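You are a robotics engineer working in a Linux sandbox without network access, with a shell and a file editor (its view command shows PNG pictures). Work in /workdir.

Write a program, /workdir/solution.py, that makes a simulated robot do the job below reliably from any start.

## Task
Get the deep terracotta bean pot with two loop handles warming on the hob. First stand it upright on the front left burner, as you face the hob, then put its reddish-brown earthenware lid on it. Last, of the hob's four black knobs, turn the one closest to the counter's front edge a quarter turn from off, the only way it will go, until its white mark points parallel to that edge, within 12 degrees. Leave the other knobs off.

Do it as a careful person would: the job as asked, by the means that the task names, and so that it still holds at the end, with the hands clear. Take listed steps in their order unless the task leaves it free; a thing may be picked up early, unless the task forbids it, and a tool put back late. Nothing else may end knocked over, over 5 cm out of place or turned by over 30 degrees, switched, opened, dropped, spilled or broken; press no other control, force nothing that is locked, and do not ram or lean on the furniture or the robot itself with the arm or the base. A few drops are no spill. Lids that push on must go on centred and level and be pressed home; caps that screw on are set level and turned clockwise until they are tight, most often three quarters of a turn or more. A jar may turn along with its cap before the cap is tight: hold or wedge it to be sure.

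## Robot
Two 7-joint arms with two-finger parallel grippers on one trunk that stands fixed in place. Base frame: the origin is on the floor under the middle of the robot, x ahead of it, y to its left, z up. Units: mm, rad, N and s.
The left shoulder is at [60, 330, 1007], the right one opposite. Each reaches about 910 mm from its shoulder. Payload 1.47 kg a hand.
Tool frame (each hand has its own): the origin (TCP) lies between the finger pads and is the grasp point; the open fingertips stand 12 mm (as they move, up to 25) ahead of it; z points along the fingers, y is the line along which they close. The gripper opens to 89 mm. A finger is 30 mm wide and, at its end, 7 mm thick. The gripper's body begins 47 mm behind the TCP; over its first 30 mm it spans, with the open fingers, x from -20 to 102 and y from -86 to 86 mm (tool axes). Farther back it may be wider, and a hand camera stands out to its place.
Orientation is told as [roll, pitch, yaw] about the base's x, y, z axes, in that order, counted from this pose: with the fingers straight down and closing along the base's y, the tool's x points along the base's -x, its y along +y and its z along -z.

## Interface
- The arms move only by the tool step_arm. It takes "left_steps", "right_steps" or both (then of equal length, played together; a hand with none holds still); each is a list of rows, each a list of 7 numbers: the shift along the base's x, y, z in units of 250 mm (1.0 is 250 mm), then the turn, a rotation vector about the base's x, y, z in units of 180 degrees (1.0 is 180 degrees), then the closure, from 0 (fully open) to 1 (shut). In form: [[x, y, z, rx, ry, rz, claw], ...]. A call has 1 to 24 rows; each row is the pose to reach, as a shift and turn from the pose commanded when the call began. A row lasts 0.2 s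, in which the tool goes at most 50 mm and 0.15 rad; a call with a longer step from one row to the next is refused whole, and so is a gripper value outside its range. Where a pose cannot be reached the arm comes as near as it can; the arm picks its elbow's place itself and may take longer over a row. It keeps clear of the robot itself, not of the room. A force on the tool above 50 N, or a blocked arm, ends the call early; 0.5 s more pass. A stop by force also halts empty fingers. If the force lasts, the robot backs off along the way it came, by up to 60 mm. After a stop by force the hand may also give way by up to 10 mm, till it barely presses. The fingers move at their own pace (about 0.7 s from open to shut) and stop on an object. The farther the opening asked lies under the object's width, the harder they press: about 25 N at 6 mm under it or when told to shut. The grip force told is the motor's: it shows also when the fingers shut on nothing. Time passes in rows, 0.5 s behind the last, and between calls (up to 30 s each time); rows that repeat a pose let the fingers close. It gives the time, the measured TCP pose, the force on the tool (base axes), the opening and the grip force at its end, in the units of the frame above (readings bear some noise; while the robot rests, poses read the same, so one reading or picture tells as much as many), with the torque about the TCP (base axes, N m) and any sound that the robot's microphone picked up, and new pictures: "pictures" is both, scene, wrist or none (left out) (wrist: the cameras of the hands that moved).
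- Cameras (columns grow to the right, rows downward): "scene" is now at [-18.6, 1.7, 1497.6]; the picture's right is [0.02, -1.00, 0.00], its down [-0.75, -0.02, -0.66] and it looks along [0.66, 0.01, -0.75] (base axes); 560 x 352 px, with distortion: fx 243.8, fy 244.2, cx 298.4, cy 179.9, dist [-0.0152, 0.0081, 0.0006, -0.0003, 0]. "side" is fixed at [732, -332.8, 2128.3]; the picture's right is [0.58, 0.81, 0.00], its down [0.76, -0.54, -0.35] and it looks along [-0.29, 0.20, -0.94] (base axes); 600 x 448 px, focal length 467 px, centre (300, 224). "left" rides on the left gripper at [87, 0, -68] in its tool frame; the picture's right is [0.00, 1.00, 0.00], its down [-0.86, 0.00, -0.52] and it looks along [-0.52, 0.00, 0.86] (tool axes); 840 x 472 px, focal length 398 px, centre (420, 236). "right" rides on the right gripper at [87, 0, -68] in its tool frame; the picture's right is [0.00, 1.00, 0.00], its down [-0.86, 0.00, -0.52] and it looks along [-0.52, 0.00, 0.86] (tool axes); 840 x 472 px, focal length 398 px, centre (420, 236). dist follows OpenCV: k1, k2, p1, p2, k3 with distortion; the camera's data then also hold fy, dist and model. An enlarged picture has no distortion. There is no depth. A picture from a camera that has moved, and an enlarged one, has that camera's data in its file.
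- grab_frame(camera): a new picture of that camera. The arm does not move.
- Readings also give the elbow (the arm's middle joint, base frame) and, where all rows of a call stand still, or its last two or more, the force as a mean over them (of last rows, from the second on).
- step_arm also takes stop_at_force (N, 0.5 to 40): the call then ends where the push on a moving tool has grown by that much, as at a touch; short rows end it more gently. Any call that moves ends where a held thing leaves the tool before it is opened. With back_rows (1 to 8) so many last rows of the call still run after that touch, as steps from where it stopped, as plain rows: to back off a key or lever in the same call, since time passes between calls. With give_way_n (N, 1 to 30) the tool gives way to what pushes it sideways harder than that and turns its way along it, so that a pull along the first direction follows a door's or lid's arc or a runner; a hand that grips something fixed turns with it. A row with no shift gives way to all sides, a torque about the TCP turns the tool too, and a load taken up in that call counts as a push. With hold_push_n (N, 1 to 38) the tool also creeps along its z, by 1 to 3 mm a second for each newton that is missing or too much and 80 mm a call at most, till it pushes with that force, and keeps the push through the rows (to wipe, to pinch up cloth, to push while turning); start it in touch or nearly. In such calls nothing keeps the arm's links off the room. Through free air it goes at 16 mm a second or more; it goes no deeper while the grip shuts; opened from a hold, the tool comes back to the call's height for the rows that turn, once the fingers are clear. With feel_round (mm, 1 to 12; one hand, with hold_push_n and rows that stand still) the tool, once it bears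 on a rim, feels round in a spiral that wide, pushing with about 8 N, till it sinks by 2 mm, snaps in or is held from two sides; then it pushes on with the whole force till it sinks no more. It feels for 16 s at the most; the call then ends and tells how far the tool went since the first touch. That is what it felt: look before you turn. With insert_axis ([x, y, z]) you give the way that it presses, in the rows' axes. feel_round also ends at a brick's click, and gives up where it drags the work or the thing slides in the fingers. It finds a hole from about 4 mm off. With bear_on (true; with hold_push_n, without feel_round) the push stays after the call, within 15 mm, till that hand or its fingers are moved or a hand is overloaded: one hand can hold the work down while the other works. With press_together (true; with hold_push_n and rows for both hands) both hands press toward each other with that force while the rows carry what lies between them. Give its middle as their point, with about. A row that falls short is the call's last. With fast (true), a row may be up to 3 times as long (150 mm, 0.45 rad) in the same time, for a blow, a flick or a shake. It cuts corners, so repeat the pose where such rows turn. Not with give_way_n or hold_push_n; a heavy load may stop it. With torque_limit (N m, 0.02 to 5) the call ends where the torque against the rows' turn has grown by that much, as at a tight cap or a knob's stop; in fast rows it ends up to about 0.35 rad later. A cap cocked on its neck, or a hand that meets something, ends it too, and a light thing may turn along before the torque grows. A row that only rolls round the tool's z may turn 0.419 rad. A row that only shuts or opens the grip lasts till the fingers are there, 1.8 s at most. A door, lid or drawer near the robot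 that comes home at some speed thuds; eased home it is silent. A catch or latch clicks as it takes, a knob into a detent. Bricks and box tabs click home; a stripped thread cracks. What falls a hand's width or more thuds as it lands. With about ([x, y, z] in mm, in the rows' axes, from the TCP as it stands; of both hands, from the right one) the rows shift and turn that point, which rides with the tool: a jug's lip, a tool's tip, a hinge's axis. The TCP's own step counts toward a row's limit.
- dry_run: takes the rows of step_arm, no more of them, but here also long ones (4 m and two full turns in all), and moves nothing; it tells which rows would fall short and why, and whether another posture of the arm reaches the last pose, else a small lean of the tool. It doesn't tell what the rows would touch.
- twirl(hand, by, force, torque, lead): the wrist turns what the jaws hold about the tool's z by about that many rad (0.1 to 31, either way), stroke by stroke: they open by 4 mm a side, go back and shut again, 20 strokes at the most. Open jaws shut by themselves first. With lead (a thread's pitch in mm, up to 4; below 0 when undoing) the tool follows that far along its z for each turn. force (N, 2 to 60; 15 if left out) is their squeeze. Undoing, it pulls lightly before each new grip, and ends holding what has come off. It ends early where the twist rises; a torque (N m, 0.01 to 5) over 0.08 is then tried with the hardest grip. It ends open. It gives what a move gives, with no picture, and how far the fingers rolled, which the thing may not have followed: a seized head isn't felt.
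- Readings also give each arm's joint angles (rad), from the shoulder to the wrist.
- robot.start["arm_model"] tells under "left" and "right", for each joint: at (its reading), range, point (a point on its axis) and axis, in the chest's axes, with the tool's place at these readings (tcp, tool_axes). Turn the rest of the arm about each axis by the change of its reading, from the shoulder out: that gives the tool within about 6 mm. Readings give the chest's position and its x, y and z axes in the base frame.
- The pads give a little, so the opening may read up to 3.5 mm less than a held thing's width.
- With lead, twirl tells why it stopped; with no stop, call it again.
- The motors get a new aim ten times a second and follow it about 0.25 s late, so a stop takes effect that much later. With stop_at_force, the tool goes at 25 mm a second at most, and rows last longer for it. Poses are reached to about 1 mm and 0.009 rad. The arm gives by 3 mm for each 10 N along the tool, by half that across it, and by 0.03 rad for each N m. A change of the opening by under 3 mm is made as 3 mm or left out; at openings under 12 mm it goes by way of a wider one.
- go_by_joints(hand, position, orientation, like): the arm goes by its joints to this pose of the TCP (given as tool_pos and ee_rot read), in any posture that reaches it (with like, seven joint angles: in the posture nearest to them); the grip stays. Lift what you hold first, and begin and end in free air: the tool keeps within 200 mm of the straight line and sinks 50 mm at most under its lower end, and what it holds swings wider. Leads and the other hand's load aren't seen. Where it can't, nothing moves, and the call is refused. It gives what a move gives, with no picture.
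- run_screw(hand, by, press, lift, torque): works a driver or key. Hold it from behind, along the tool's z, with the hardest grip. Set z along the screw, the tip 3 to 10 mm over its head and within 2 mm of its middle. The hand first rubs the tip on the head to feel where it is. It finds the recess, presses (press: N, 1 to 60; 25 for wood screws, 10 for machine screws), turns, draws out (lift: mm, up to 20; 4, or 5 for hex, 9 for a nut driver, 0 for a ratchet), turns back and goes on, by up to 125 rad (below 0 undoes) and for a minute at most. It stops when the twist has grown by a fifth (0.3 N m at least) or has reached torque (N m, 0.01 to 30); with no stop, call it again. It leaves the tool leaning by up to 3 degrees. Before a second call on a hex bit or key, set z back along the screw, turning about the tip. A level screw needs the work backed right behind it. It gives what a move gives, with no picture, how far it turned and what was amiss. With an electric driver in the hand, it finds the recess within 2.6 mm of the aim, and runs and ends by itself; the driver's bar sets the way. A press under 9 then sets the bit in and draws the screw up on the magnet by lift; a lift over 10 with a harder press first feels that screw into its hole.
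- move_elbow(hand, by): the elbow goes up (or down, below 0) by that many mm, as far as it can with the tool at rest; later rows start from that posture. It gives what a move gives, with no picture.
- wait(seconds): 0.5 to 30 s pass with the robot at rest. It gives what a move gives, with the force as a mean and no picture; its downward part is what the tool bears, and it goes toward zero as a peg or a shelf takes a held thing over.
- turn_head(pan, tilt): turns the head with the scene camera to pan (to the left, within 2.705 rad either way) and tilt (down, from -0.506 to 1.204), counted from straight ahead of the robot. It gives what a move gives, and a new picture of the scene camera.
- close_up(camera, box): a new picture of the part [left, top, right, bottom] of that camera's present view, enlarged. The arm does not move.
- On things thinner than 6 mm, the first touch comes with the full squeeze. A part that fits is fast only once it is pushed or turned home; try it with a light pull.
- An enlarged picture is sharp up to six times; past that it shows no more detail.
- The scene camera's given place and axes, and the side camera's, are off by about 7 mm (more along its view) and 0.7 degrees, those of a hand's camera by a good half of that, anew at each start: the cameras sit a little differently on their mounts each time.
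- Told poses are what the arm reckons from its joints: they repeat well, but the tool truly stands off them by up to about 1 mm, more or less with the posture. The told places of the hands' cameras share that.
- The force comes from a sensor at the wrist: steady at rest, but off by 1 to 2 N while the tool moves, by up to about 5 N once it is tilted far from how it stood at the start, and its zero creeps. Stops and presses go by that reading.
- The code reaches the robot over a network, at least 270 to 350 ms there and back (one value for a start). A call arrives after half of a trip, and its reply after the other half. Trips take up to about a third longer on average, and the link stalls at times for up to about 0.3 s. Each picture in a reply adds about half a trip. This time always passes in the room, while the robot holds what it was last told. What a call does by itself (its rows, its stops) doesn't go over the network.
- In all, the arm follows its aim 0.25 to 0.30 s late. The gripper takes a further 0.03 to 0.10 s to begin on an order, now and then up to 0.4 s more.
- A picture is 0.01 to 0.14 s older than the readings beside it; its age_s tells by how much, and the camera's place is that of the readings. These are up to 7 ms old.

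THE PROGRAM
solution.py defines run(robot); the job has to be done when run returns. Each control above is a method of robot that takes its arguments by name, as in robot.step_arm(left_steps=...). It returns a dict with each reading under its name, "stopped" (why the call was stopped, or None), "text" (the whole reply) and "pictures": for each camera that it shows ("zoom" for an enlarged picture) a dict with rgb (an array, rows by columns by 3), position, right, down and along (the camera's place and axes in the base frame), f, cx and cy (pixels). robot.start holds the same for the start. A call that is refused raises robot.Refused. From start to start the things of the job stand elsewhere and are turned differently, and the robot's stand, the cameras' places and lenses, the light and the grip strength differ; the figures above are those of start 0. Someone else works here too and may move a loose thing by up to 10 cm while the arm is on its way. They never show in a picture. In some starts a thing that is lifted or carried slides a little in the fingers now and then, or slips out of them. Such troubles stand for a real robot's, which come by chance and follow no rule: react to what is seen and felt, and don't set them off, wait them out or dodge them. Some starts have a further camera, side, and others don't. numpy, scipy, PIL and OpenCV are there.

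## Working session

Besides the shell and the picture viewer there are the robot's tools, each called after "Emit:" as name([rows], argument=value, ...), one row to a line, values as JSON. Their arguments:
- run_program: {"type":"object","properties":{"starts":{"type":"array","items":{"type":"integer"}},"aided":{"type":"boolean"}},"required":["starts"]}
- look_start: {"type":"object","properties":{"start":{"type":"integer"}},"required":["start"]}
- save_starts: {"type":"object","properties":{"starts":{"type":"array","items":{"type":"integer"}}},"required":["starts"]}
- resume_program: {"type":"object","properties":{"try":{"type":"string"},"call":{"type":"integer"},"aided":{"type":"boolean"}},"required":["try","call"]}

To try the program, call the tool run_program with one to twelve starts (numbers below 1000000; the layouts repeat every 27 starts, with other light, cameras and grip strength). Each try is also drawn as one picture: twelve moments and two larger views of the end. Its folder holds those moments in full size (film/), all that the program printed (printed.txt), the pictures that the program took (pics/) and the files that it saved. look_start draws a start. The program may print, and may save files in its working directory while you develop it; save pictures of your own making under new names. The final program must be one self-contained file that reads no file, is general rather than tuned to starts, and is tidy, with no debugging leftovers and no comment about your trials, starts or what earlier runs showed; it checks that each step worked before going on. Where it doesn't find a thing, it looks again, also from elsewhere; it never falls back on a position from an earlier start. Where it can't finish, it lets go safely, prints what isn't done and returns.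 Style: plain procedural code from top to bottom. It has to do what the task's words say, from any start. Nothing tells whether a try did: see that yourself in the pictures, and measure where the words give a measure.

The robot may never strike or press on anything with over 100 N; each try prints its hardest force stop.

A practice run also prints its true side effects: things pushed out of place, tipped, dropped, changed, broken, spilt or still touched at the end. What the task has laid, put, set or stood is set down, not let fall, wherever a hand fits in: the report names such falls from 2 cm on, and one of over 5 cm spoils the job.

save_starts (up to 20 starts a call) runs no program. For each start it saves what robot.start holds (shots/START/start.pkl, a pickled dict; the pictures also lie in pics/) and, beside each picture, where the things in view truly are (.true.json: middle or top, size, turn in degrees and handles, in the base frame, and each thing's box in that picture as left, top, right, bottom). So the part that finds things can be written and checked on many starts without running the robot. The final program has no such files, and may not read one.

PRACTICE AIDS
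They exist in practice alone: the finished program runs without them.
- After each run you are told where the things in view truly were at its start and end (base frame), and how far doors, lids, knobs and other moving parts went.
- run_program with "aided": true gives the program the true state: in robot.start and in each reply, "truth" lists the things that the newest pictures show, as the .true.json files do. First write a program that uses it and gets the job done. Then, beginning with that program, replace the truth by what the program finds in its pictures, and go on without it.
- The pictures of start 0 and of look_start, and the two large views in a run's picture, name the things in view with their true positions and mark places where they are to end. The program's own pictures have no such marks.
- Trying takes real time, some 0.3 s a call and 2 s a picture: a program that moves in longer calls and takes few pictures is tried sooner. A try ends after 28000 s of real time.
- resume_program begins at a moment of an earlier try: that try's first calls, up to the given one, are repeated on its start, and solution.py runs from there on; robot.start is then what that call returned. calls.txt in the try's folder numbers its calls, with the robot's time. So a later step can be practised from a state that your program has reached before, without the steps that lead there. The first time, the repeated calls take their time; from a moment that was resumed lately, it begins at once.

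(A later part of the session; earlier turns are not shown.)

Emit:
run_program(starts=[9,12,13,15,17,18,19,20,21,22], aided=true)

```text
start 9: the program ran to its end; ended at 225 s after 115 calls; force stops 0; side effects: none; picture: runs/011_start9/film.png
truly, at the start (base frame, mm): bean pot middle [600.0, -157.0, 1038.0], turned -90.0 degrees; hob front left ring top [600.0, 75.0, 978.0], turned -90.0 degrees; lid middle [471.0, 290.0, 951.0], turned 166.0 degrees; hob front left knob middle [540.0, -340.0, 950.0], turned to 0.0 degrees (shut 0.0, open 160.0); curtain ring middle [382.0, 152.0, 870.0], slid to 0.0 (shut 0.0, open 562.0); curtain ring middle [382.0, 67.0, 870.0], slid to 0.0 (shut 0.0, open 481.0); curtain ring middle [382.0, 295.0, 870.0], slid to 0.0 (shut 0.0, open 642.0); curtain ring middle [382.0, -52.0, 870.0], slid to 0.0 (shut 0.0, open 401.0); curtain ring middle [382.0, -156.0, 870.0], slid to 0.0 (shut 0.0, open 321.0); curtain ring middle [382.0, -288.0, 870.0], slid to 0.0 (shut 0.0, open 241.0); curtain ring middle [382.0, 408.0, 870.0], slid to 0.0 (shut 0.0, open 722.0)
truly, at the end (base frame, mm): bean pot middle [602.0, 74.0, 1038.0], turned -90.0 degrees; hob front left ring top [600.0, 75.0, 978.0], turned -90.0 degrees; lid middle [600.0, 77.0, 1119.0], turned 144.0 degrees; hob front left knob middle [540.0, -340.0, 950.0], turned to 90.2 degrees (shut 0.0, open 160.0); lid middle [855.0, -595.0, 1123.0], turned -95.0 degrees; salt cellar middle [800.0, 425.0, 995.0], turned -90.0 degrees
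truly, parts that move: hob front left knob turns from 0 (shut) to 160 (open) degrees: 0 at the start, 0 to 90.2 on the way, 90.2 at the end; curtain ring slides from 0 (shut) to 562 (open) mm: 0 at the start, 0 to 0 on the way, 0 at the end; curtain ring slides from 0 (shut) to 481 (open) mm: 0 at the start, 0 to 0 on the way, 0 at the end; curtain ring slides from 0 (shut) to 642 (open) mm: 0 at the start, 0 to 0 on the way, 0 at the end; curtain ring slides from 0 (shut) to 401 (open) mm: 0 at the start, 0 to 0 on the way, 0 at the end; curtain ring slides from 0 (shut) to 321 (open) mm: 0 at the start, 0 to 0 on the way, 0 at the end; curtain ring slides from 0 (shut) to 241 (open) mm: 0 at the start, 0 to 0 on the way, 0 at the end; curtain ring slides from 0 (shut) to 722 (open) mm: 0 at the start, 0 to 0 on the way, 0 at the end
stand_pot | ('lid', 30) | #37 stopped in row 8 (right hand): the force on t   | put_lid | DROP lid [587.0, 101.0, 1119.0] t0 pot [602.0, 74.0, 1038.0] t0 | put_lid | #89 stopped in row 10 (left hand): the force on t   | turn_knob | mark 0.0 | #104  click  | mark -90.0 calls 115 real 1792s

start 12: the program ran to its end; ended at 227 s after 115 calls; force stops 0; side effects: none; picture: runs/011_start12/film.png
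truly, at the start (base frame, mm): bean pot middle [700.0, -207.0, 1038.0], turned -90.0 degrees; hob front left ring top [700.0, 25.0, 978.0], turned -90.0 degrees; lid middle [606.0, 300.0, 951.0], turned 89.0 degrees; hob front left knob middle [640.0, -390.0, 950.0], turned to 0.0 degrees (shut 0.0, open 160.0); curtain ring middle [482.0, 17.0, 870.0], slid to 0.0 (shut 0.0, open 481.0); curtain ring middle [482.0, 102.0, 870.0], slid to 0.0 (shut 0.0, open 562.0); curtain ring middle [482.0, -102.0, 870.0], slid to 0.0 (shut 0.0, open 401.0); curtain ring middle [482.0, 245.0, 870.0], slid to 0.0 (shut 0.0, open 642.0)
truly, at the end (base frame, mm): bean pot middle [704.0, 22.0, 1038.0], turned -90.0 degrees; hob front left ring top [700.0, 25.0, 978.0], turned -90.0 degrees; lid middle [703.0, 22.0, 1119.0], turned 67.0 degrees; hob front left knob middle [640.0, -390.0, 950.0], turned to 90.1 degrees (shut 0.0, open 160.0); curtain ring middle [482.0, -429.0, 870.0], slid to 0.0 (shut 0.0, open 160.0)
truly, parts that move: hob front left knob turns from 0 (shut) to 160 (open) degrees: 0 at the start, 0 to 90.1 on the way, 90.1 at the end; curtain ring slides from 0 (shut) to 481 (open) mm: 0 at the start, 0 to 0 on the way, 0 at the end; curtain ring slides from 0 (shut) to 562 (open) mm: 0 at the start, 0 to 0 on the way, 0 at the end; curtain ring slides from 0 (shut) to 401 (open) mm: 0 at the start, 0 to 0 on the way, 0 at the end; curtain ring slides from 0 (shut) to 642 (open) mm: 0 at the start, 0 to 0 on the way, 0 at the end; hob curtain slides from 0 (shut) to 802 (open) mm: 0 at the start, 0 to 0 on the way, 0 at the end; curtain ring slides from 0 (shut) to 722 (open) mm: 0 at the start, 0 to 0 on the way, 0 at the end; curtain ring slides from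 0 (shut) to 80 (open) mm: 0 at the start, 0 to 0 on the way, 0 at the end
stand_pot | ('lid', 60) | #37 stopped in row 8 (left hand): the force on th   | put_lid | DROP lid [683.0, 78.0, 1119.0] t0 pot [704.0, 22.0, 1038.0] t0 | put_lid | #89 stopped in row 10 (left hand): the force on t   | turn_knob | mark -0.8 | #104  click  | mark -90.5 calls 115 real 1797s

start 13: the program ran to its end; ended at 396 s after 194 calls; force stops 0; side effects: bean pot cover was dropped, not set down; picture: runs/011_start13/film.png
truly, at the start (base frame, mm): bean pot middle [600.0, -207.0, 1038.0], turned -90.0 degrees; hob front left ring top [600.0, 25.0, 978.0], turned -90.0 degrees; lid middle [543.0, 351.0, 951.0], turned -76.0 degrees; hob front left knob middle [540.0, -390.0, 950.0], turned to 0.0 degrees (shut 0.0, open 160.0); curtain ring middle [382.0, 102.0, 870.0], slid to 0.0 (shut 0.0, open 562.0); curtain ring middle [382.0, -206.0, 870.0], slid to 0.0 (shut 0.0, open 321.0); curtain ring middle [382.0, 17.0, 870.0], slid to 0.0 (shut 0.0, open 481.0); curtain ring middle [382.0, -102.0, 870.0], slid to 0.0 (shut 0.0, open 401.0); curtain ring middle [382.0, -338.0, 870.0], slid to 0.0 (shut 0.0, open 241.0); curtain ring middle [382.0, 245.0, 870.0], slid to 0.0 (shut 0.0, open 642.0); curtain ring middle [382.0, -429.0, 870.0], slid to 0.0 (shut 0.0, open 160.0)
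truly, at the end (base frame, mm): bean pot middle [602.0, 25.0, 1038.0], turned -90.0 degrees; hob front left ring top [600.0, 25.0, 978.0], turned -90.0 degrees; lid middle [571.0, 194.0, 978.0], turned -111.0 degrees; hob front left knob middle [540.0, -390.0, 950.0], turned to 0.0 degrees (shut 0.0, open 160.0); lid middle [761.0, -600.0, 1123.0], turned -95.0 degrees; lid middle [793.0, -514.0, 1123.0], turned -80.0 degrees; oil bottle middle [761.0, -600.0, 1029.0], turned -95.0 degrees; vinegar bottle middle [793.0, -514.0, 1029.0], turned -80.0 degrees; hob back left knob middle [660.0, -390.0, 950.0], turned to 0.0 degrees (shut 0.0, open 160.0); salt cellar middle [800.0, 375.0, 995.0], turned -90.0 degrees
truly, parts that move: hob front left knob turns from 0 (shut) to 160 (open) degrees: 0 at the start, 0 to 0 on the way, 0 at the end; curtain ring slides from 0 (shut) to 562 (open) mm: 0 at the start, 0 to 0 on the way, 0 at the end; curtain ring slides from 0 (shut) to 321 (open) mm: 0 at the start, 0 to 0 on the way, 0 at the end; curtain ring slides from 0 (shut) to 481 (open) mm: 0 at the start, 0 to 0 on the way, 0 at the end; curtain ring slides from 0 (shut) to 401 (open) mm: 0 at the start, 0 to 0 on the way, 0 at the end; curtain ring slides from 0 (shut) to 241 (open) mm: 0 at the start, 0 to 0 on the way, 0 at the end; curtain ring slides from 0 (shut) to 642 (open) mm: 0 at the start, 0 to 0 on the way, 0 at the end; curtain ring slides from 0 (shut) to 160 (open) mm: 0 at the start, 0 to 0 on the way, 0 at the end
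Not done: put the lid on the pot; turn the front knob (practice limit).
stand_pot | ('lid', 85) | #37 stopped in row 8 (left hand): the force on th   | put_lid | DROP lid [571.0, 194.0, 978.0] t19 pot [602.0, 25.0, 1038.0] t0 | put_lid | put_lid | put_lid | put_lid calls 194 real 2818s

start 15: the program ran to its end; ended at 401 s after 193 calls; force stops 0; side effects: bean pot cover was dropped, not set down; picture: runs/011_start15/film.png
truly, at the start (base frame, mm): bean pot middle [600.0, -257.0, 1038.0], turned -90.0 degrees; hob front left ring top [600.0, -25.0, 978.0], turned -90.0 degrees; lid middle [601.0, 307.0, 951.0], turned -79.0 degrees; hob front left knob middle [540.0, -440.0, 950.0], turned to 0.0 degrees (shut 0.0, open 160.0); curtain ring middle [382.0, 53.0, 870.0], slid to 0.0 (shut 0.0, open 562.0); curtain ring middle [382.0, -256.0, 870.0], slid to 0.0 (shut 0.0, open 321.0); curtain ring middle [382.0, -33.0, 870.0], slid to 0.0 (shut 0.0, open 481.0); curtain ring middle [382.0, -152.0, 870.0], slid to 0.0 (shut 0.0, open 401.0); curtain ring middle [382.0, 195.0, 870.0], slid to 0.0 (shut 0.0, open 642.0); curtain ring middle [382.0, -388.0, 870.0], slid to 0.0 (shut 0.0, open 241.0); curtain ring middle [382.0, -479.0, 870.0], slid to 0.0 (shut 0.0, open 160.0); curtain ring middle [382.0, 308.0, 870.0], slid to 0.0 (shut 0.0, open 722.0)
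truly, at the end (base frame, mm): bean pot middle [602.0, -27.0, 1038.0], turned -90.0 degrees; hob front left ring top [600.0, -25.0, 978.0], turned -90.0 degrees; lid middle [628.0, 232.0, 951.0], turned 73.0 degrees; hob front left knob middle [540.0, -440.0, 950.0], turned to 0.0 degrees (shut 0.0, open 160.0); lid middle [778.0, -650.0, 1123.0], turned -95.0 degrees; lid middle [810.0, -564.0, 1123.0], turned -80.0 degrees; oil bottle middle [778.0, -650.0, 1029.0], turned -95.0 degrees; hob back left knob middle [660.0, -440.0, 950.0], turned to 0.0 degrees (shut 0.0, open 160.0); vinegar bottle middle [810.0, -564.0, 1029.0], turned -80.0 degrees
truly, parts that move: hob front left knob turns from 0 (shut) to 160 (open) degrees: 0 at the start, 0 to 0 on the way, 0 at the end; curtain ring slides from 0 (shut) to 562 (open) mm: 0 at the start, 0 to 0 on the way, 0 at the end; curtain ring slides from 0 (shut) to 321 (open) mm: 0 at the start, 0 to 0 on the way, 0 at the end; curtain ring slides from 0 (shut) to 481 (open) mm: 0 at the start, 0 to 0 on the way, 0 at the end; curtain ring slides from 0 (shut) to 401 (open) mm: 0 at the start, 0 to 0 on the way, 0 at the end; curtain ring slides from 0 (shut) to 642 (open) mm: 0 at the start, 0 to 0 on the way, 0 at the end; curtain ring slides from 0 (shut) to 241 (open) mm: 0 at the start, 0 to 0 on the way, 0 at the end; curtain ring slides from 0 (shut) to 160 (open) mm: 0 at the start, 0 to 0 on the way, 0 at the end
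Not done: put the lid on the pot; turn the front knob (practice limit).
stand_pot | ('lid', 115) | #37 stopped in row 7 (left hand): the force on th   | put_lid | DROP lid [605.0, 243.0, 955.0] t152 pot [602.0, -27.0, 1038.0] t0 | put_lid | put_lid | put_lid | put_lid | put_lid calls 193 real 3004s

start 17: the program ran to its end; ended at 429 s after 193 calls; force stops 0; side effects: bean pot cover was dropped, not set down; picture: runs/011_start17/film.png
truly, at the start (base frame, mm): bean pot middle [650.0, -307.0, 1038.0], turned -90.0 degrees; hob front left ring top [650.0, -75.0, 978.0], turned -90.0 degrees; lid middle [551.0, 195.0, 951.0], turned -68.0 degrees; hob front left knob middle [590.0, -490.0, 950.0], turned to 0.0 degrees (shut 0.0, open 160.0); curtain ring middle [432.0, 3.0, 870.0], slid to 0.0 (shut 0.0, open 562.0); curtain ring middle [432.0, 145.0, 870.0], slid to 0.0 (shut 0.0, open 642.0); curtain ring middle [432.0, -83.0, 870.0], slid to 0.0 (shut 0.0, open 481.0); curtain ring middle [432.0, -665.0, 870.0], slid to 0.0 (shut 0.0, open 80.0); curtain ring middle [432.0, 258.0, 870.0], slid to 0.0 (shut 0.0, open 722.0); curtain ring middle [432.0, -529.0, 870.0], slid to 0.0 (shut 0.0, open 160.0); curtain ring middle [432.0, -202.0, 870.0], slid to 0.0 (shut 0.0, open 401.0)
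truly, at the end (base frame, mm): bean pot middle [654.0, -76.0, 1038.0], turned -90.0 degrees; hob front left ring top [650.0, -75.0, 978.0], turned -90.0 degrees; lid middle [538.0, 209.0, 955.0], turned 141.0 degrees; hob front left knob middle [590.0, -490.0, 950.0], turned to 0.0 degrees (shut 0.0, open 160.0); hob curtain middle [432.0, 399.0, 870.0], slid to 0.0 (shut 0.0, open 802.0); hob back left knob middle [710.0, -490.0, 950.0], turned to 0.0 degrees (shut 0.0, open 160.0)
truly, parts that move: hob front left knob turns from 0 (shut) to 160 (open) degrees: 0 at the start, 0 to 0 on the way, 0 at the end; curtain ring slides from 0 (shut) to 562 (open) mm: 0 at the start, 0 to 0 on the way, 0 at the end; curtain ring slides from 0 (shut) to 642 (open) mm: 0 at the start, 0 to 0 on the way, 0 at the end; curtain ring slides from 0 (shut) to 481 (open) mm: 0 at the start, 0 to 0 on the way, 0 at the end; curtain ring slides from 0 (shut) to 80 (open) mm: 0 at the start, 0 to 0 on the way, 0 at the end; curtain ring slides from 0 (shut) to 722 (open) mm: 0 at the start, 0 to 0 on the way, 0 at the end; curtain ring slides from 0 (shut) to 160 (open) mm: 0 at the start, 0 to 0 on the way, 0 at the end; curtain ring slides from 0 (shut) to 401 (open) mm: 0 at the start, 0 to 0 on the way, 0 at the end
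Not done: put the lid on the pot; turn the front knob (practice limit).
stand_pot | ('lid', 145) | #37 stopped in row 8 (right hand): the force on t   | put_lid | DROP lid [540.0, 203.0, 955.0] t152 pot [654.0, -76.0, 1038.0] t0 | #87   SHORT | put_lid | #109   SHORT | #114   SHORT | #119   SHORT | put_lid | put_lid calls 193 real 3308s

start 18: the program ran to its end; ended at 315 s after 152 calls; force stops 0; side effects: bean pot cover was dropped, not set down; picture: runs/011_start18/film.png
truly, at the start (base frame, mm): bean pot middle [650.0, -307.0, 1038.0], turned -90.0 degrees; hob front left ring top [650.0, -75.0, 978.0], turned -90.0 degrees; lid middle [522.0, 225.0, 951.0], turned -105.0 degrees; hob front left knob middle [590.0, -490.0, 950.0], turned to 0.0 degrees (shut 0.0, open 160.0); curtain ring middle [432.0, 2.0, 870.0], slid to 0.0 (shut 0.0, open 562.0); curtain ring middle [432.0, -83.0, 870.0], slid to 0.0 (shut 0.0, open 481.0); curtain ring middle [432.0, 145.0, 870.0], slid to 0.0 (shut 0.0, open 642.0); curtain ring middle [432.0, -202.0, 870.0], slid to 0.0 (shut 0.0, open 401.0); curtain ring middle [432.0, 258.0, 870.0], slid to 0.0 (shut 0.0, open 722.0)
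truly, at the end (base frame, mm): bean pot middle [649.0, -77.0, 1038.0], turned -90.0 degrees; hob front left ring top [650.0, -75.0, 978.0], turned -90.0 degrees; lid middle [624.0, 86.0, 1019.0], turned -151.0 degrees; hob front left knob middle [590.0, -490.0, 950.0], turned to 0.0 degrees (shut 0.0, open 160.0); lid middle [803.0, -700.0, 1123.0], turned -95.0 degrees; lid middle [835.0, -614.0, 1123.0], turned -80.0 degrees; hob back left knob middle [710.0, -490.0, 950.0], turned to 0.0 degrees (shut 0.0, open 160.0); oil bottle middle [803.0, -700.0, 1029.0], turned -95.0 degrees; vinegar bottle middle [835.0, -614.0, 1029.0], turned -80.0 degrees
truly, parts that move: hob front left knob turns from 0 (shut) to 160 (open) degrees: 0 at the start, 0 to 0 on the way, 0 at the end; curtain ring slides from 0 (shut) to 562 (open) mm: 0 at the start, 0 to 0 on the way, 0 at the end; curtain ring slides from 0 (shut) to 481 (open) mm: 0 at the start, 0 to 0 on the way, 0 at the end; curtain ring slides from 0 (shut) to 642 (open) mm: 0 at the start, 0 to 0 on the way, 0 at the end; curtain ring slides from 0 (shut) to 401 (open) mm: 0 at the start, 0 to 0 on the way, 0 at the end; curtain ring slides from 0 (shut) to 722 (open) mm: 0 at the start, 0 to 0 on the way, 0 at the end; hob curtain slides from 0 (shut) to 802 (open) mm: 0 at the start, 0 to 0 on the way, 0 at the end; curtain ring slides from 0 (shut) to 80 (open) mm: 0 at the start, 0 to 0 on the way, 0 at the end
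Not done: put the lid on the pot; turn the front knob (the lid was not found).
stand_pot | ('lid', 170) | #37 stopped in row 8 (left hand): the force on th   | put_lid | #61 stopped in row 4 (left hand): the held thing    | put_lid | put_lid | DROP lid [624.0, 86.0, 1019.0] t67 pot [649.0, -77.0, 1038.0] t0 calls 152 real 2345s

start 19: the program ran to its end; ended at 421 s after 194 calls; force stops 0; side effects: bean pot cover was dropped, not set down; picture: runs/011_start19/film.png
truly, at the start (base frame, mm): bean pot middle [600.0, -207.0, 1038.0], turned -90.0 degrees; hob front left ring top [600.0, 25.0, 978.0], turned -90.0 degrees; lid middle [593.0, 327.0, 951.0], turned 101.0 degrees; hob front left knob middle [540.0, -390.0, 950.0], turned to 0.0 degrees (shut 0.0, open 160.0); curtain ring middle [382.0, 102.0, 870.0], slid to 0.0 (shut 0.0, open 562.0); curtain ring middle [382.0, 17.0, 870.0], slid to 0.0 (shut 0.0, open 481.0); curtain ring middle [382.0, 245.0, 870.0], slid to 0.0 (shut 0.0, open 642.0); curtain ring middle [382.0, -206.0, 870.0], slid to 0.0 (shut 0.0, open 321.0); curtain ring middle [382.0, -102.0, 870.0], slid to 0.0 (shut 0.0, open 401.0)
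truly, at the end (base frame, mm): bean pot middle [602.0, 25.0, 1038.0], turned -90.0 degrees; hob front left ring top [600.0, 25.0, 978.0], turned -90.0 degrees; lid middle [599.0, 189.0, 980.0], turned 70.0 degrees; hob front left knob middle [540.0, -390.0, 950.0], turned to 0.0 degrees (shut 0.0, open 160.0); lid middle [798.0, -600.0, 1123.0], turned -95.0 degrees; lid middle [830.0, -514.0, 1123.0], turned -80.0 degrees; hob curtain middle [382.0, 499.0, 870.0], slid to 0.0 (shut 0.0, open 802.0); curtain ring middle [382.0, -565.0, 870.0], slid to 0.0 (shut 0.0, open 80.0); oil bottle middle [798.0, -600.0, 1029.0], turned -95.0 degrees; curtain ring middle [382.0, 358.0, 870.0], slid to 0.0 (shut 0.0, open 722.0); hob back left knob middle [660.0, -390.0, 950.0], turned to 0.0 degrees (shut 0.0, open 160.0); salt cellar middle [800.0, 375.0, 995.0], turned -90.0 degrees
truly, parts that move: hob front left knob turns from 0 (shut) to 160 (open) degrees: 0 at the start, 0 to 0 on the way, 0 at the end; curtain ring slides from 0 (shut) to 562 (open) mm: 0 at the start, 0 to 0 on the way, 0 at the end; curtain ring slides from 0 (shut) to 481 (open) mm: 0 at the start, 0 to 0 on the way, 0 at the end; curtain ring slides from 0 (shut) to 642 (open) mm: 0 at the start, 0 to 0 on the way, 0 at the end; curtain ring slides from 0 (shut) to 321 (open) mm: 0 at the start, 0 to 0 on the way, 0 at the end; curtain ring slides from 0 (shut) to 401 (open) mm: 0 at the start, 0 to 0 on the way, 0 at the end; hob curtain slides from 0 (shut) to 802 (open) mm: 0 at the start, 0 to 0 on the way, 0 at the end; curtain ring slides from 0 (shut) to 722 (open) mm: 0 at the start, 0 to 0 on the way, 0 at the end
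Not done: put the lid on the pot; turn the front knob (practice limit).
stand_pot | ('lid', 190) | #37 stopped in row 8 (left hand): the force on th   | put_lid | #64  thud  | DROP lid [599.0, 189.0, 980.0] t20 pot [602.0, 25.0, 1038.0] t0 | put_lid | put_lid | put_lid | put_lid | put_lid calls 194 real 2991s

start 20: the program ran to its end; ended at 239 s after 120 calls; force stops 0; side effects: none; picture: runs/011_start20/film.png
truly, at the start (base frame, mm): bean pot middle [600.0, -207.0, 1038.0], turned -90.0 degrees; hob front left ring top [600.0, 25.0, 978.0], turned -90.0 degrees; lid middle [468.0, 338.0, 951.0], turned -160.0 degrees; hob front left knob middle [540.0, -390.0, 950.0], turned to 0.0 degrees (shut 0.0, open 160.0); curtain ring middle [382.0, 102.0, 870.0], slid to 0.0 (shut 0.0, open 562.0); curtain ring middle [382.0, -206.0, 870.0], slid to 0.0 (shut 0.0, open 321.0); curtain ring middle [382.0, 17.0, 870.0], slid to 0.0 (shut 0.0, open 481.0); curtain ring middle [382.0, -102.0, 870.0], slid to 0.0 (shut 0.0, open 401.0); curtain ring middle [382.0, 245.0, 870.0], slid to 0.0 (shut 0.0, open 642.0); curtain ring middle [382.0, -338.0, 870.0], slid to 0.0 (shut 0.0, open 241.0); curtain ring middle [382.0, -429.0, 870.0], slid to 0.0 (shut 0.0, open 160.0); curtain ring middle [382.0, 358.0, 870.0], slid to 0.0 (shut 0.0, open 722.0)
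truly, at the end (base frame, mm): bean pot middle [599.0, 24.0, 1038.0], turned -90.0 degrees; hob front left ring top [600.0, 25.0, 978.0], turned -90.0 degrees; lid middle [598.0, 25.0, 1119.0], turned 159.0 degrees; hob front left knob middle [540.0, -390.0, 950.0], turned to 89.8 degrees (shut 0.0, open 160.0); hob curtain middle [382.0, 499.0, 870.0], slid to 0.0 (shut 0.0, open 802.0); curtain ring middle [382.0, -565.0, 870.0], slid to 0.0 (shut 0.0, open 80.0); hob back left knob middle [660.0, -390.0, 950.0], turned to 0.0 degrees (shut 0.0, open 160.0); salt cellar middle [800.0, 375.0, 995.0], turned -90.0 degrees; lid middle [898.0, -600.0, 1123.0], turned -95.0 degrees
truly, parts that move: hob front left knob turns from 0 (shut) to 160 (open) degrees: 0 at the start, 0 to 89.8 on the way, 89.8 at the end; curtain ring slides from 0 (shut) to 562 (open) mm: 0 at the start, 0 to 0 on the way, 0 at the end; curtain ring slides from 0 (shut) to 321 (open) mm: 0 at the start, 0 to 0 on the way, 0 at the end; curtain ring slides from 0 (shut) to 481 (open) mm: 0 at the start, 0 to 0 on the way, 0 at the end; curtain ring slides from 0 (shut) to 401 (open) mm: 0 at the start, 0 to 0 on the way, 0 at the end; curtain ring slides from 0 (shut) to 642 (open) mm: 0 at the start, 0 to 0 on the way, 0 at the end; curtain ring slides from 0 (shut) to 241 (open) mm: 0 at the start, 0 to 0 on the way, 0 at the end; curtain ring slides from 0 (shut) to 160 (open) mm: 0 at the start, 0 to 0 on the way, 0 at the end
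stand_pot | ('lid', 210) | #37 stopped in row 8 (right hand): the force on t   | put_lid | #64  thud  | DROP lid [517.0, 221.0, 954.0] t2 pot [599.0, 24.0, 1038.0] t0 | put_lid | #94 stopped in row 9 (left hand): the force on th   | turn_knob | mark 0.0 | #109  click  | mark -90.0 calls 120 real 1883s

start 21: the program ran to its end; ended at 244 s after 122 calls; force stops 0; side effects: none; picture: runs/011_start21/film.png
truly, at the start (base frame, mm): bean pot middle [600.0, -207.0, 1038.0], turned -90.0 degrees; hob front left ring top [600.0, 25.0, 978.0], turned -90.0 degrees; lid middle [533.0, 361.0, 951.0], turned -75.0 degrees; hob front left knob middle [540.0, -390.0, 950.0], turned to 0.0 degrees (shut 0.0, open 160.0); curtain ring middle [382.0, -206.0, 870.0], slid to 0.0 (shut 0.0, open 321.0); curtain ring middle [382.0, -102.0, 870.0], slid to 0.0 (shut 0.0, open 401.0); curtain ring middle [382.0, 17.0, 870.0], slid to 0.0 (shut 0.0, open 481.0); curtain ring middle [382.0, 103.0, 870.0], slid to 0.0 (shut 0.0, open 562.0); curtain ring middle [382.0, -338.0, 870.0], slid to 0.0 (shut 0.0, open 241.0); curtain ring middle [382.0, 245.0, 870.0], slid to 0.0 (shut 0.0, open 642.0); curtain ring middle [382.0, -429.0, 870.0], slid to 0.0 (shut 0.0, open 160.0)
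truly, at the end (base frame, mm): bean pot middle [605.0, 25.0, 1038.0], turned -90.0 degrees; hob front left ring top [600.0, 25.0, 978.0], turned -90.0 degrees; lid middle [604.0, 27.0, 1119.0], turned -108.0 degrees; hob front left knob middle [540.0, -390.0, 950.0], turned to 89.7 degrees (shut 0.0, open 160.0); lid middle [855.0, -651.0, 1123.0], turned -95.0 degrees; hob back left knob middle [660.0, -390.0, 950.0], turned to 0.0 degrees (shut 0.0, open 160.0); salt cellar middle [800.0, 375.0, 995.0], turned -90.0 degrees; lid middle [887.0, -565.0, 1123.0], turned -80.0 degrees
truly, parts that move: hob front left knob turns from 0 (shut) to 160 (open) degrees: 0 at the start, 0 to 89.7 on the way, 89.7 at the end; curtain ring slides from 0 (shut) to 321 (open) mm: 0 at the start, 0 to 0 on the way, 0 at the end; curtain ring slides from 0 (shut) to 401 (open) mm: 0 at the start, 0 to 0 on the way, 0 at the end; curtain ring slides from 0 (shut) to 481 (open) mm: 0 at the start, 0 to 0 on the way, 0 at the end; curtain ring slides from 0 (shut) to 562 (open) mm: 0 at the start, 0 to 0 on the way, 0 at the end; curtain ring slides from 0 (shut) to 241 (open) mm: 0 at the start, 0 to 0 on the way, 0 at the end; curtain ring slides from 0 (shut) to 642 (open) mm: 0 at the start, 0 to 0 on the way, 0 at the end; curtain ring slides from 0 (shut) to 160 (open) mm: 0 at the start, 0 to 0 on the way, 0 at the end
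stand_pot | ('pot', ['left']) | DROP lid [533.0, 361.0, 951.0] t0 pot [602.0, -88.0, 1042.0] t4 | stand_pot | #66 stopped in row 8 (right hand): the force on t   | put_lid | #96 stopped in row 10 (left hand): the force on t   | turn_knob | mark -0.4 | #111  click  | mark -90.0 calls 122 real 1970s

start 22: the program ran to its end; ended at 304 s after 138 calls; force stops 0; side effects: none; picture: runs/011_start22/film.png
truly, at the start (base frame, mm): bean pot middle [700.0, -207.0, 1038.0], turned -90.0 degrees; hob front left ring top [700.0, 25.0, 978.0], turned -90.0 degrees; lid middle [598.0, 321.0, 951.0], turned 80.0 degrees; hob front left knob middle [640.0, -390.0, 950.0], turned to 0.0 degrees (shut 0.0, open 160.0); curtain ring middle [482.0, 102.0, 870.0], slid to 0.0 (shut 0.0, open 562.0)
truly, at the end (base frame, mm): bean pot middle [700.0, 25.0, 1038.0], turned -89.0 degrees; hob front left ring top [700.0, 25.0, 978.0], turned -90.0 degrees; lid middle [700.0, 26.0, 1119.0], turned 62.0 degrees; hob front left knob middle [640.0, -390.0, 950.0], turned to 90.1 degrees (shut 0.0, open 160.0)
truly, parts that move: hob front left knob turns from 0 (shut) to 160 (open) degrees: 0 at the start, 0 to 91.5 on the way, 90.1 at the end; curtain ring slides from 0 (shut) to 562 (open) mm: 0 at the start, 0 to 0 on the way, 0 at the end; hob curtain slides from 0 (shut) to 802 (open) mm: 0 at the start, 0 to 0 on the way, 0 at the end; curtain ring slides from 0 (shut) to 722 (open) mm: 0 at the start, 0 to 0 on the way, 0 at the end; curtain ring slides from 0 (shut) to 80 (open) mm: 0 at the start, 0 to 0 on the way, 0 at the end; curtain ring slides from 0 (shut) to 160 (open) mm: 0 at the start, 0 to 0 on the way, 0 at the end;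 curtain ring slides from 0 (shut) to 481 (open) mm: 0 at the start, 0 to 0 on the way, 0 at the end; hob back left knob turns from 0 (shut) to 160 (open) degrees: 0 at the start, 0 to 0 on the way, 0 at the end
stand_pot | ('pot', ['left', 'right']) | DROP lid [598.0, 321.0, 951.0] t0 pot [702.0, -82.0, 1038.0] t0 | stand_pot | #66 stopped in row 8 (left hand): the force on th   | put_lid | put_lid | #112 stopped in row 9 (left hand): the force on th   | turn_knob | mark 1.4 | #127  click  | mark -88.3 calls 138 real 2351s
```

```bash
cd /workdir && for s in 13 15; do echo "--- $s"; awk '/ wait /{f=1} f' runs/011_start$s/log.txt | grep -E "fit lid|==|lid_on|grab_frame|stopped" | cut -c1-170 | head -44; done
```

```text
--- 13
66 t=131 grab_frame left bean pot [602.0, 25.0, 1038.0] y-90.0 t0 lid [571.0, 194.0, 978.0] y-111.0 t19   
73 t=143 grab_frame left bean pot [602.0, 25.0, 1038.0] y-90.0 t0 lid [571.0, 194.0, 978.0] y-111.0 t19   
    lid_on None
    fit lid [ 691.5   44.2 1039.3] yaw 0.2 sup 0.83 moved 82.4 err [ 120.5 -149.8   82.3]
78 t=156 grab_frame left bean pot [602.0, 25.0, 1038.0] y-90.0 t0 lid [571.0, 194.0, 978.0] y-111.0 t19   
    fit lid [ 632.1   -0.  1007.4] yaw 0.2 sup 0.28 moved 1.0 err [  61.1 -194.    50.4]
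    fit lid [ 715.6   14.1 1020.8] yaw 0.2 sup 0.62 moved 50.9 err [ 144.6 -179.9   63.8]
83 t=168 grab_frame left bean pot [602.0, 25.0, 1038.0] y-90.0 t0 lid [571.0, 194.0, 978.0] y-111.0 t19   
    fit lid [ 660.6  -23.3 1018. ] yaw -0.3 sup 0.17 moved 5.8 err [  89.6 -217.3   61. ]
    fit lid [622.7 227.  901.8] yaw 0.2 sup 0.71 moved 30.2 err [ 51.7  33.  -55.2]
88 t=178 grab_frame left bean pot [602.0, 25.0, 1038.0] y-90.0 t0 lid [571.0, 194.0, 978.0] y-111.0 t19   
    fit lid [578.  183.  964.9] yaw 0.4 sup 0.87 moved 14.7 err [  7.  -11.    7.9]
== put_lid
90 t=182 grab_frame left bean pot [602.0, 25.0, 1038.0] y-90.0 t0 lid [571.0, 194.0, 978.0] y-111.0 t19   
    fit lid [578.3 178.5 964.6] yaw -15.8 sup 0.67 moved 4.5 err [  7.3 -15.5   7.6]
92 t=187 grab_frame left bean pot [602.0, 25.0, 1038.0] y-90.0 t0 lid [571.0, 194.0, 978.0] y-111.0 t19   
    fit lid [582.2 180.1 955.1] yaw -15.8 sup 0.55 moved 10.3 err [ 11.2 -13.9  -1.9]
99 t=199 grab_frame left bean pot [602.0, 25.0, 1038.0] y-90.0 t0 lid [571.0, 194.0, 978.0] y-111.0 t19   
    lid_on None
    fit lid [ 712.1   48.7 1025.8] yaw 0.2 sup 0.71 moved 65.1 err [ 141.1 -145.3   68.8]
104 t=211 grab_frame left bean pot [602.0, 25.0, 1038.0] y-90.0 t0 lid [571.0, 194.0, 978.0] y-111.0 t19   
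    fit lid [ 660.    28.9 1055.8] yaw 0.1 sup 0.21 moved 2.9 err [  89.  -165.1   98.8]
    fit lid [ 732.3    8.5 1008.5] yaw 0.2 sup 0.62 moved 30.0 err [ 161.3 -185.5   51.5]
109 t=223 grab_frame left bean pot [602.0, 25.0, 1038.0] y-90.0 t0 lid [571.0, 194.0, 978.0] y-111.0 t19   
    fit lid [ 694.1  -44.5 1040.3] yaw 0.1 sup 0.12 moved 2.6 err [ 123.1 -238.5   83.3]
    fit lid [ 742.2   66.1 1014.9] yaw 0.2 sup 0.63 moved 42.1 err [ 171.2 -127.9   57.9]
114 t=236 grab_frame left bean pot [602.0, 25.0, 1038.0] y-90.0 t0 lid [571.0, 194.0, 978.0] y-111.0 t19   
    fit lid [ 697.6   32.8 1044.3] yaw 0.1 sup 0.16 moved 1.6 err [ 126.6 -161.2   87.3]
118 t=244 grab_frame left bean pot [602.0, 25.0, 1038.0] y-90.0 t0 lid [571.0, 194.0, 978.0] y-111.0 t19   
    fit lid [575.4 185.  965.1] yaw 0.2 sup 0.76 moved 7.0 err [ 4.4 -9.   8.1]
122 t=252 grab_frame left bean pot [602.0, 25.0, 1038.0] y-90.0 t0 lid [571.0, 194.0, 978.0] y-111.0 t19   
    fit lid [576.4 180.5 969.4] yaw 0.9 sup 0.69 moved 6.6 err [  5.4 -13.5  12.4]
== put_lid
124 t=258 grab_frame left bean pot [602.0, 25.0, 1038.0] y-90.0 t0 lid [571.0, 194.0, 978.0] y-111.0 t19   
    fit lid [578.6 178.7 964.3] yaw -16.1 sup 0.70 moved 5.8 err [  7.6 -15.3   7.3]
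126 t=262 grab_frame left bean pot [602.0, 25.0, 1038.0] y-90.0 t0 lid [571.0, 194.0, 978.0] y-111.0 t19   
    fit lid [581.9 180.1 955. ] yaw -16.1 sup 0.57 moved 10.0 err [ 10.9 -13.9  -2. ]
133 t=274 grab_frame left bean pot [602.0, 25.0, 1038.0] y-90.0 t0 lid [571.0, 194.0, 978.0] y-111.0 t19   
    lid_on None
    fit lid [601.7 211.4 916.5] yaw 0.2 sup 0.70 moved 21.9 err [ 30.7  17.4 -40.5]
138 t=286 grab_frame left bean pot [602.0, 25.0, 1038.0] y-90.0 t0 lid [571.0, 194.0, 978.0] y-111.0 t19   
    fit lid [577.7 182.5 964.9] yaw -0.3 sup 0.89 moved 1.6 err [  6.7 -11.5   7.9]
== put_lid
140 t=290 grab_frame left bean pot [602.0, 25.0, 1038.0] y-90.0 t0 lid [571.0, 194.0, 978.0] y-111.0 t19   
--- 15
66 t=131 grab_frame left bean pot [602.0, -27.0, 1038.0] y-90.0 t0 lid [605.0, 243.0, 955.0] y71.0 t152   
73 t=144 grab_frame left bean pot [602.0, -27.0, 1038.0] y-90.0 t0 lid [606.0, 243.0, 955.0] y71.0 t152   
    lid_on None
    fit lid [ 696.8  -23.2 1029.2] yaw 0.1 sup 0.84 moved 71.5 err [  90.8 -266.2   95.2]
78 t=156 grab_frame left bean pot [602.0, -27.0, 1038.0] y-90.0 t0 lid [606.0, 243.0, 955.0] y71.0 t152   
    fit lid [ 648.6   -0.6 1005.6] yaw -0.1 sup 0.14 moved 1.5 err [  42.6 -243.6   71.6]
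    fit lid [776.9 -51.9 991.4] yaw 0.1 sup 0.52 moved 18.8 err [ 170.9 -294.9   57.4]
83 t=168 grab_frame left bean pot [602.0, -27.0, 1038.0] y-90.0 t0 lid [606.0, 242.0, 955.0] y71.0 t152   
    fit lid [ 746.6   -8.8 1009. ] yaw 0.3 sup 0.09 moved 2.1 err [ 140.6 -250.8   75. ]
    fit lid [ 695.7  -15.8 1031.5] yaw 0.1 sup 0.74 moved 81.6 err [  89.7 -257.8   97.5]
88 t=181 grab_frame left bean pot [602.0, -27.0, 1038.0] y-90.0 t0 lid [607.0, 242.0, 955.0] y71.0 t152   
    fit lid [645.1  -7.7 996.3] yaw -0.2 sup 0.16 moved 4.8 err [  38.1 -249.7   62.3]
92 t=189 grab_frame left bean pot [602.0, -27.0, 1038.0] y-90.0 t0 lid [607.0, 242.0, 955.0] y71.0 t152   
    fit lid [624.6 229.2 985.6] yaw 0.1 sup 0.36 moved 20.8 err [ 17.6 -12.8  51.6]
96 t=197 grab_frame left bean pot [602.0, -27.0, 1038.0] y-90.0 t0 lid [607.0, 242.0, 955.0] y71.0 t152   
    fit lid [642.4 224.4 913. ] yaw 0.1 sup 0.45 moved 19.8 err [ 35.4 -17.6 -21. ]
100 t=204 grab_frame left bean pot [602.0, -27.0, 1038.0] y-90.0 t0 lid [607.0, 241.0, 955.0] y71.0 t152   
    fit lid [605.5 234.  913.7] yaw -1.0 sup 0.46 moved 13.6 err [ -1.5  -7.  -20.3]
== put_lid
102 t=210 grab_frame left bean pot [602.0, -27.0, 1038.0] y-90.0 t0 lid [607.0, 241.0, 955.0] y71.0 t152   
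    fit lid [603.9 229.7 916.1] yaw -10.0 sup 0.37 moved 5.1 err [ -3.1 -11.3 -17.9]
104 t=214 grab_frame left bean pot [602.0, -27.0, 1038.0] y-90.0 t0 lid [628.0, 232.0, 951.0] y73.0 t180   
    fit lid [615.2 220.5 935.8] yaw -10.0 sup 0.13 moved 24.5 err [-12.8 -11.5   5.8]
111 t=227 grab_frame left bean pot [602.0, -27.0, 1038.0] y-90.0 t0 lid [628.0, 232.0, 951.0] y73.0 t180   
    lid_on None
    fit lid [625.9 234.9 963.1] yaw 0.1 sup 1.00 moved 3.9 err [-2.1  2.9 33.1]
116 t=238 grab_frame left bean pot [602.0, -27.0, 1038.0] y-90.0 t0 lid [628.0, 232.0, 951.0] y73.0 t180   
    fit lid [627.9 232.3 968.4] yaw -0.2 sup 1.00 moved 1.2 err [-0.1  0.3 38.4]
== put_lid
118 t=244 grab_frame left bean pot [602.0, -27.0, 1038.0] y-90.0 t0 lid [628.0, 232.0, 951.0] y73.0 t180   
    fit lid [627.9 232.3 968.7] yaw -9.8 sup 1.00 moved 0.3 err [-0.1  0.3 38.7]
120 t=248 grab_frame left bean pot [602.0, -27.0, 1038.0] y-90.0 t0 lid [628.0, 232.0, 951.0] y73.0 t180   
    fit lid [628.  232.2 968.6] yaw -9.8 sup 0.85 moved 0.2 err [ 0.   0.2 38.6]
122 t=252 grab_frame left bean pot [602.0, -27.0, 1038.0] y-90.0 t0 lid [628.0, 232.0, 951.0] y73.0 t180   
    fit lid [628.3 232.5 968.3] yaw -9.8 sup 1.00 moved 0.5 err [ 0.3  0.5 38.3]
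130 t=267 grab_frame left bean pot [602.0, -27.0, 1038.0] y-90.0 t0 lid [628.0, 232.0, 951.0] y73.0 t180   
    lid_on None
    fit lid [625.9 234.9 963.2] yaw 0.1 sup 0.99 moved 3.8 err [-2.1  2.9 33.2]
135 t=278 grab_frame left bean pot [602.0, -27.0, 1038.0] y-90.0 t0 lid [628.0, 232.0, 951.0] y73.0 t180   
    fit lid [628.1 232.3 968.5] yaw 0.1 sup 1.00 moved 1.0 err [ 0.1  0.3 38.5]
== put_lid
137 t=283 grab_frame left bean pot [602.0, -27.0, 1038.0] y-90.0 t0 lid [628.0, 232.0, 951.0] y73.0 t180   
    fit lid [627.9 232.  968.7] yaw -9.8 sup 1.00 moved 0.3 err [-0.1  0.  38.7]
139 t=287 grab_frame left bean pot [602.0, -27.0, 1038.0] y-90.0 t0 lid [628.0, 232.0, 951.0] y73.0 t180   
```

```bash
cd /workdir && for s in 13 15 17 18 19; do echo $s $(ls runs/011_start$s/pics | grep png | tr '\n' ' ' | cut -c280-900); done; cat dev/mont.py
```

```text
13 t.png 044_left.png 055_scene.png 057_left.png 061_scene.png 063_left.png 066_left.png 068_left.png 071_left.png 074_left.png 076_left.png 081_left.png 087_scene.png 089_left.png 093_scene.png 095_left.png 099_scene.png 101_left.png 105_scene.png 107_left.png 109_left.png 112_left.png 117_scene.png 119_left.png 122_scene.png 124_left.png 127_scene.png 129_left.png 132_scene.png 134_left.png 139_left.png 143_left.png 146_left.png 148_left.png 153_scene.png 155_left.png 158_scene.png 160_left.png 162_left.png 164_left.png 170_scene.png 172_left.png 175_scene.png 177_left.png 180_scene.png 182_left.png 184_left.png 18
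15 t.png 044_left.png 055_scene.png 057_left.png 061_scene.png 063_left.png 066_left.png 068_left.png 071_left.png 074_left.png 076_left.png 081_left.png 087_scene.png 089_left.png 093_scene.png 095_left.png 099_scene.png 101_left.png 105_scene.png 107_left.png 112_left.png 117_left.png 121_left.png 124_left.png 126_left.png 132_scene.png 134_left.png 137_scene.png 139_left.png 141_left.png 144_left.png 146_left.png 152_scene.png 154_left.png 157_scene.png 159_left.png 161_left.png 163_left.png 166_left.png 172_scene.png 174_left.png 177_scene.png 179_left.png 181_left.png 183_left.png 186_left.png 192_scene.png 194_
17 t.png 045_left.png 056_scene.png 058_left.png 062_scene.png 064_left.png 067_left.png 069_left.png 072_left.png 075_left.png 078_left.png 082_left.png 088_scene.png 090_left.png 094_scene.png 096_left.png 100_scene.png 102_left.png 106_scene.png 108_left.png 113_left.png 118_left.png 120_left.png 126_scene.png 128_left.png 131_scene.png 133_left.png 136_scene.png 138_left.png 141_scene.png 143_left.png 148_left.png 152_left.png 154_left.png 157_left.png 159_left.png 165_scene.png 167_left.png 170_scene.png 172_left.png 175_scene.png 177_left.png 180_scene.png 182_left.png 186_left.png 191_left.png 193_left.png 198
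18 t.png 045_left.png 056_scene.png 058_left.png 062_scene.png 064_left.png 067_left.png 069_left.png 072_left.png 075_left.png 082_scene.png 084_left.png 088_scene.png 090_left.png 093_left.png 095_left.png 101_scene.png 103_left.png 107_scene.png 109_left.png 112_left.png 114_left.png 116_left.png 120_left.png 122_left.png 126_left.png 132_scene.png 134_left.png 137_scene.png 139_left.png 142_scene.png 144_left.png 147_scene.png 149_left.png 153_left.png 158_right.png 163_left.png 167_right.png 172_right.png 176_left.png
19 t.png 045_left.png 056_scene.png 058_left.png 062_scene.png 064_left.png 067_left.png 069_left.png 072_left.png 075_left.png 078_left.png 082_left.png 088_scene.png 090_left.png 094_scene.png 096_left.png 100_scene.png 102_left.png 106_scene.png 108_left.png 110_left.png 116_scene.png 118_left.png 122_scene.png 124_left.png 127_scene.png 129_left.png 132_scene.png 134_left.png 136_left.png 142_scene.png 144_left.png 147_scene.png 149_left.png 152_scene.png 154_left.png 157_scene.png 159_left.png 161_left.png 167_scene.png 169_left.png 172_scene.png 174_left.png 177_scene.png 179_left.png 182_scene.png 184_left.png
import sys, cv2, numpy as np
out=sys.argv[1]; cols=int(sys.argv[2]); fs=sys.argv[3:]
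ims=[cv2.imread(f) for f in fs]
W=max(i.shape[1] for i in ims); H=max(i.shape[0] for i in ims)
t=[]
for f,i in zip(fs,ims):
    c=np.zeros((H,W,3),np.uint8); c[:i.shape[0],:i.shape[1]]=i
    cv2.putText(c,f.split('/')[-1][:-4]+' '+(f.split('/')[-3] if f.count('/')>2 else ''),(5,18),0,.55,(0,255,255),1); t.append(c)
while len(t)%cols: t.append(np.zeros((H,W,3),np.uint8))
g=np.vstack([np.hstack(t[k:k+cols]) for k in range(0,len(t),cols)])
if g.shape[1]>1800: s=1800/g.shape[1]; g=cv2.resize(g,None,fx=s,fy=s,interpolation=cv2.INTER_AREA)
cv2.imwrite(out,g)
```

```bash
cd /workdir && R=runs/011_start; python dev/mont.py /tmp/m1.png 3 ${R}13/pics/093_scene.png ${R}13/pics/107_left.png ${R}13/pics/112_left.png ${R}15/pics/093_scene.png ${R}15/pics/121_left.png ${R}15/pics/139_left.png ${R}18/pics/137_scene.png ${R}18/pics/134_left.png ${R}19/pics/106_scene.png
```

```text
(no output)
```

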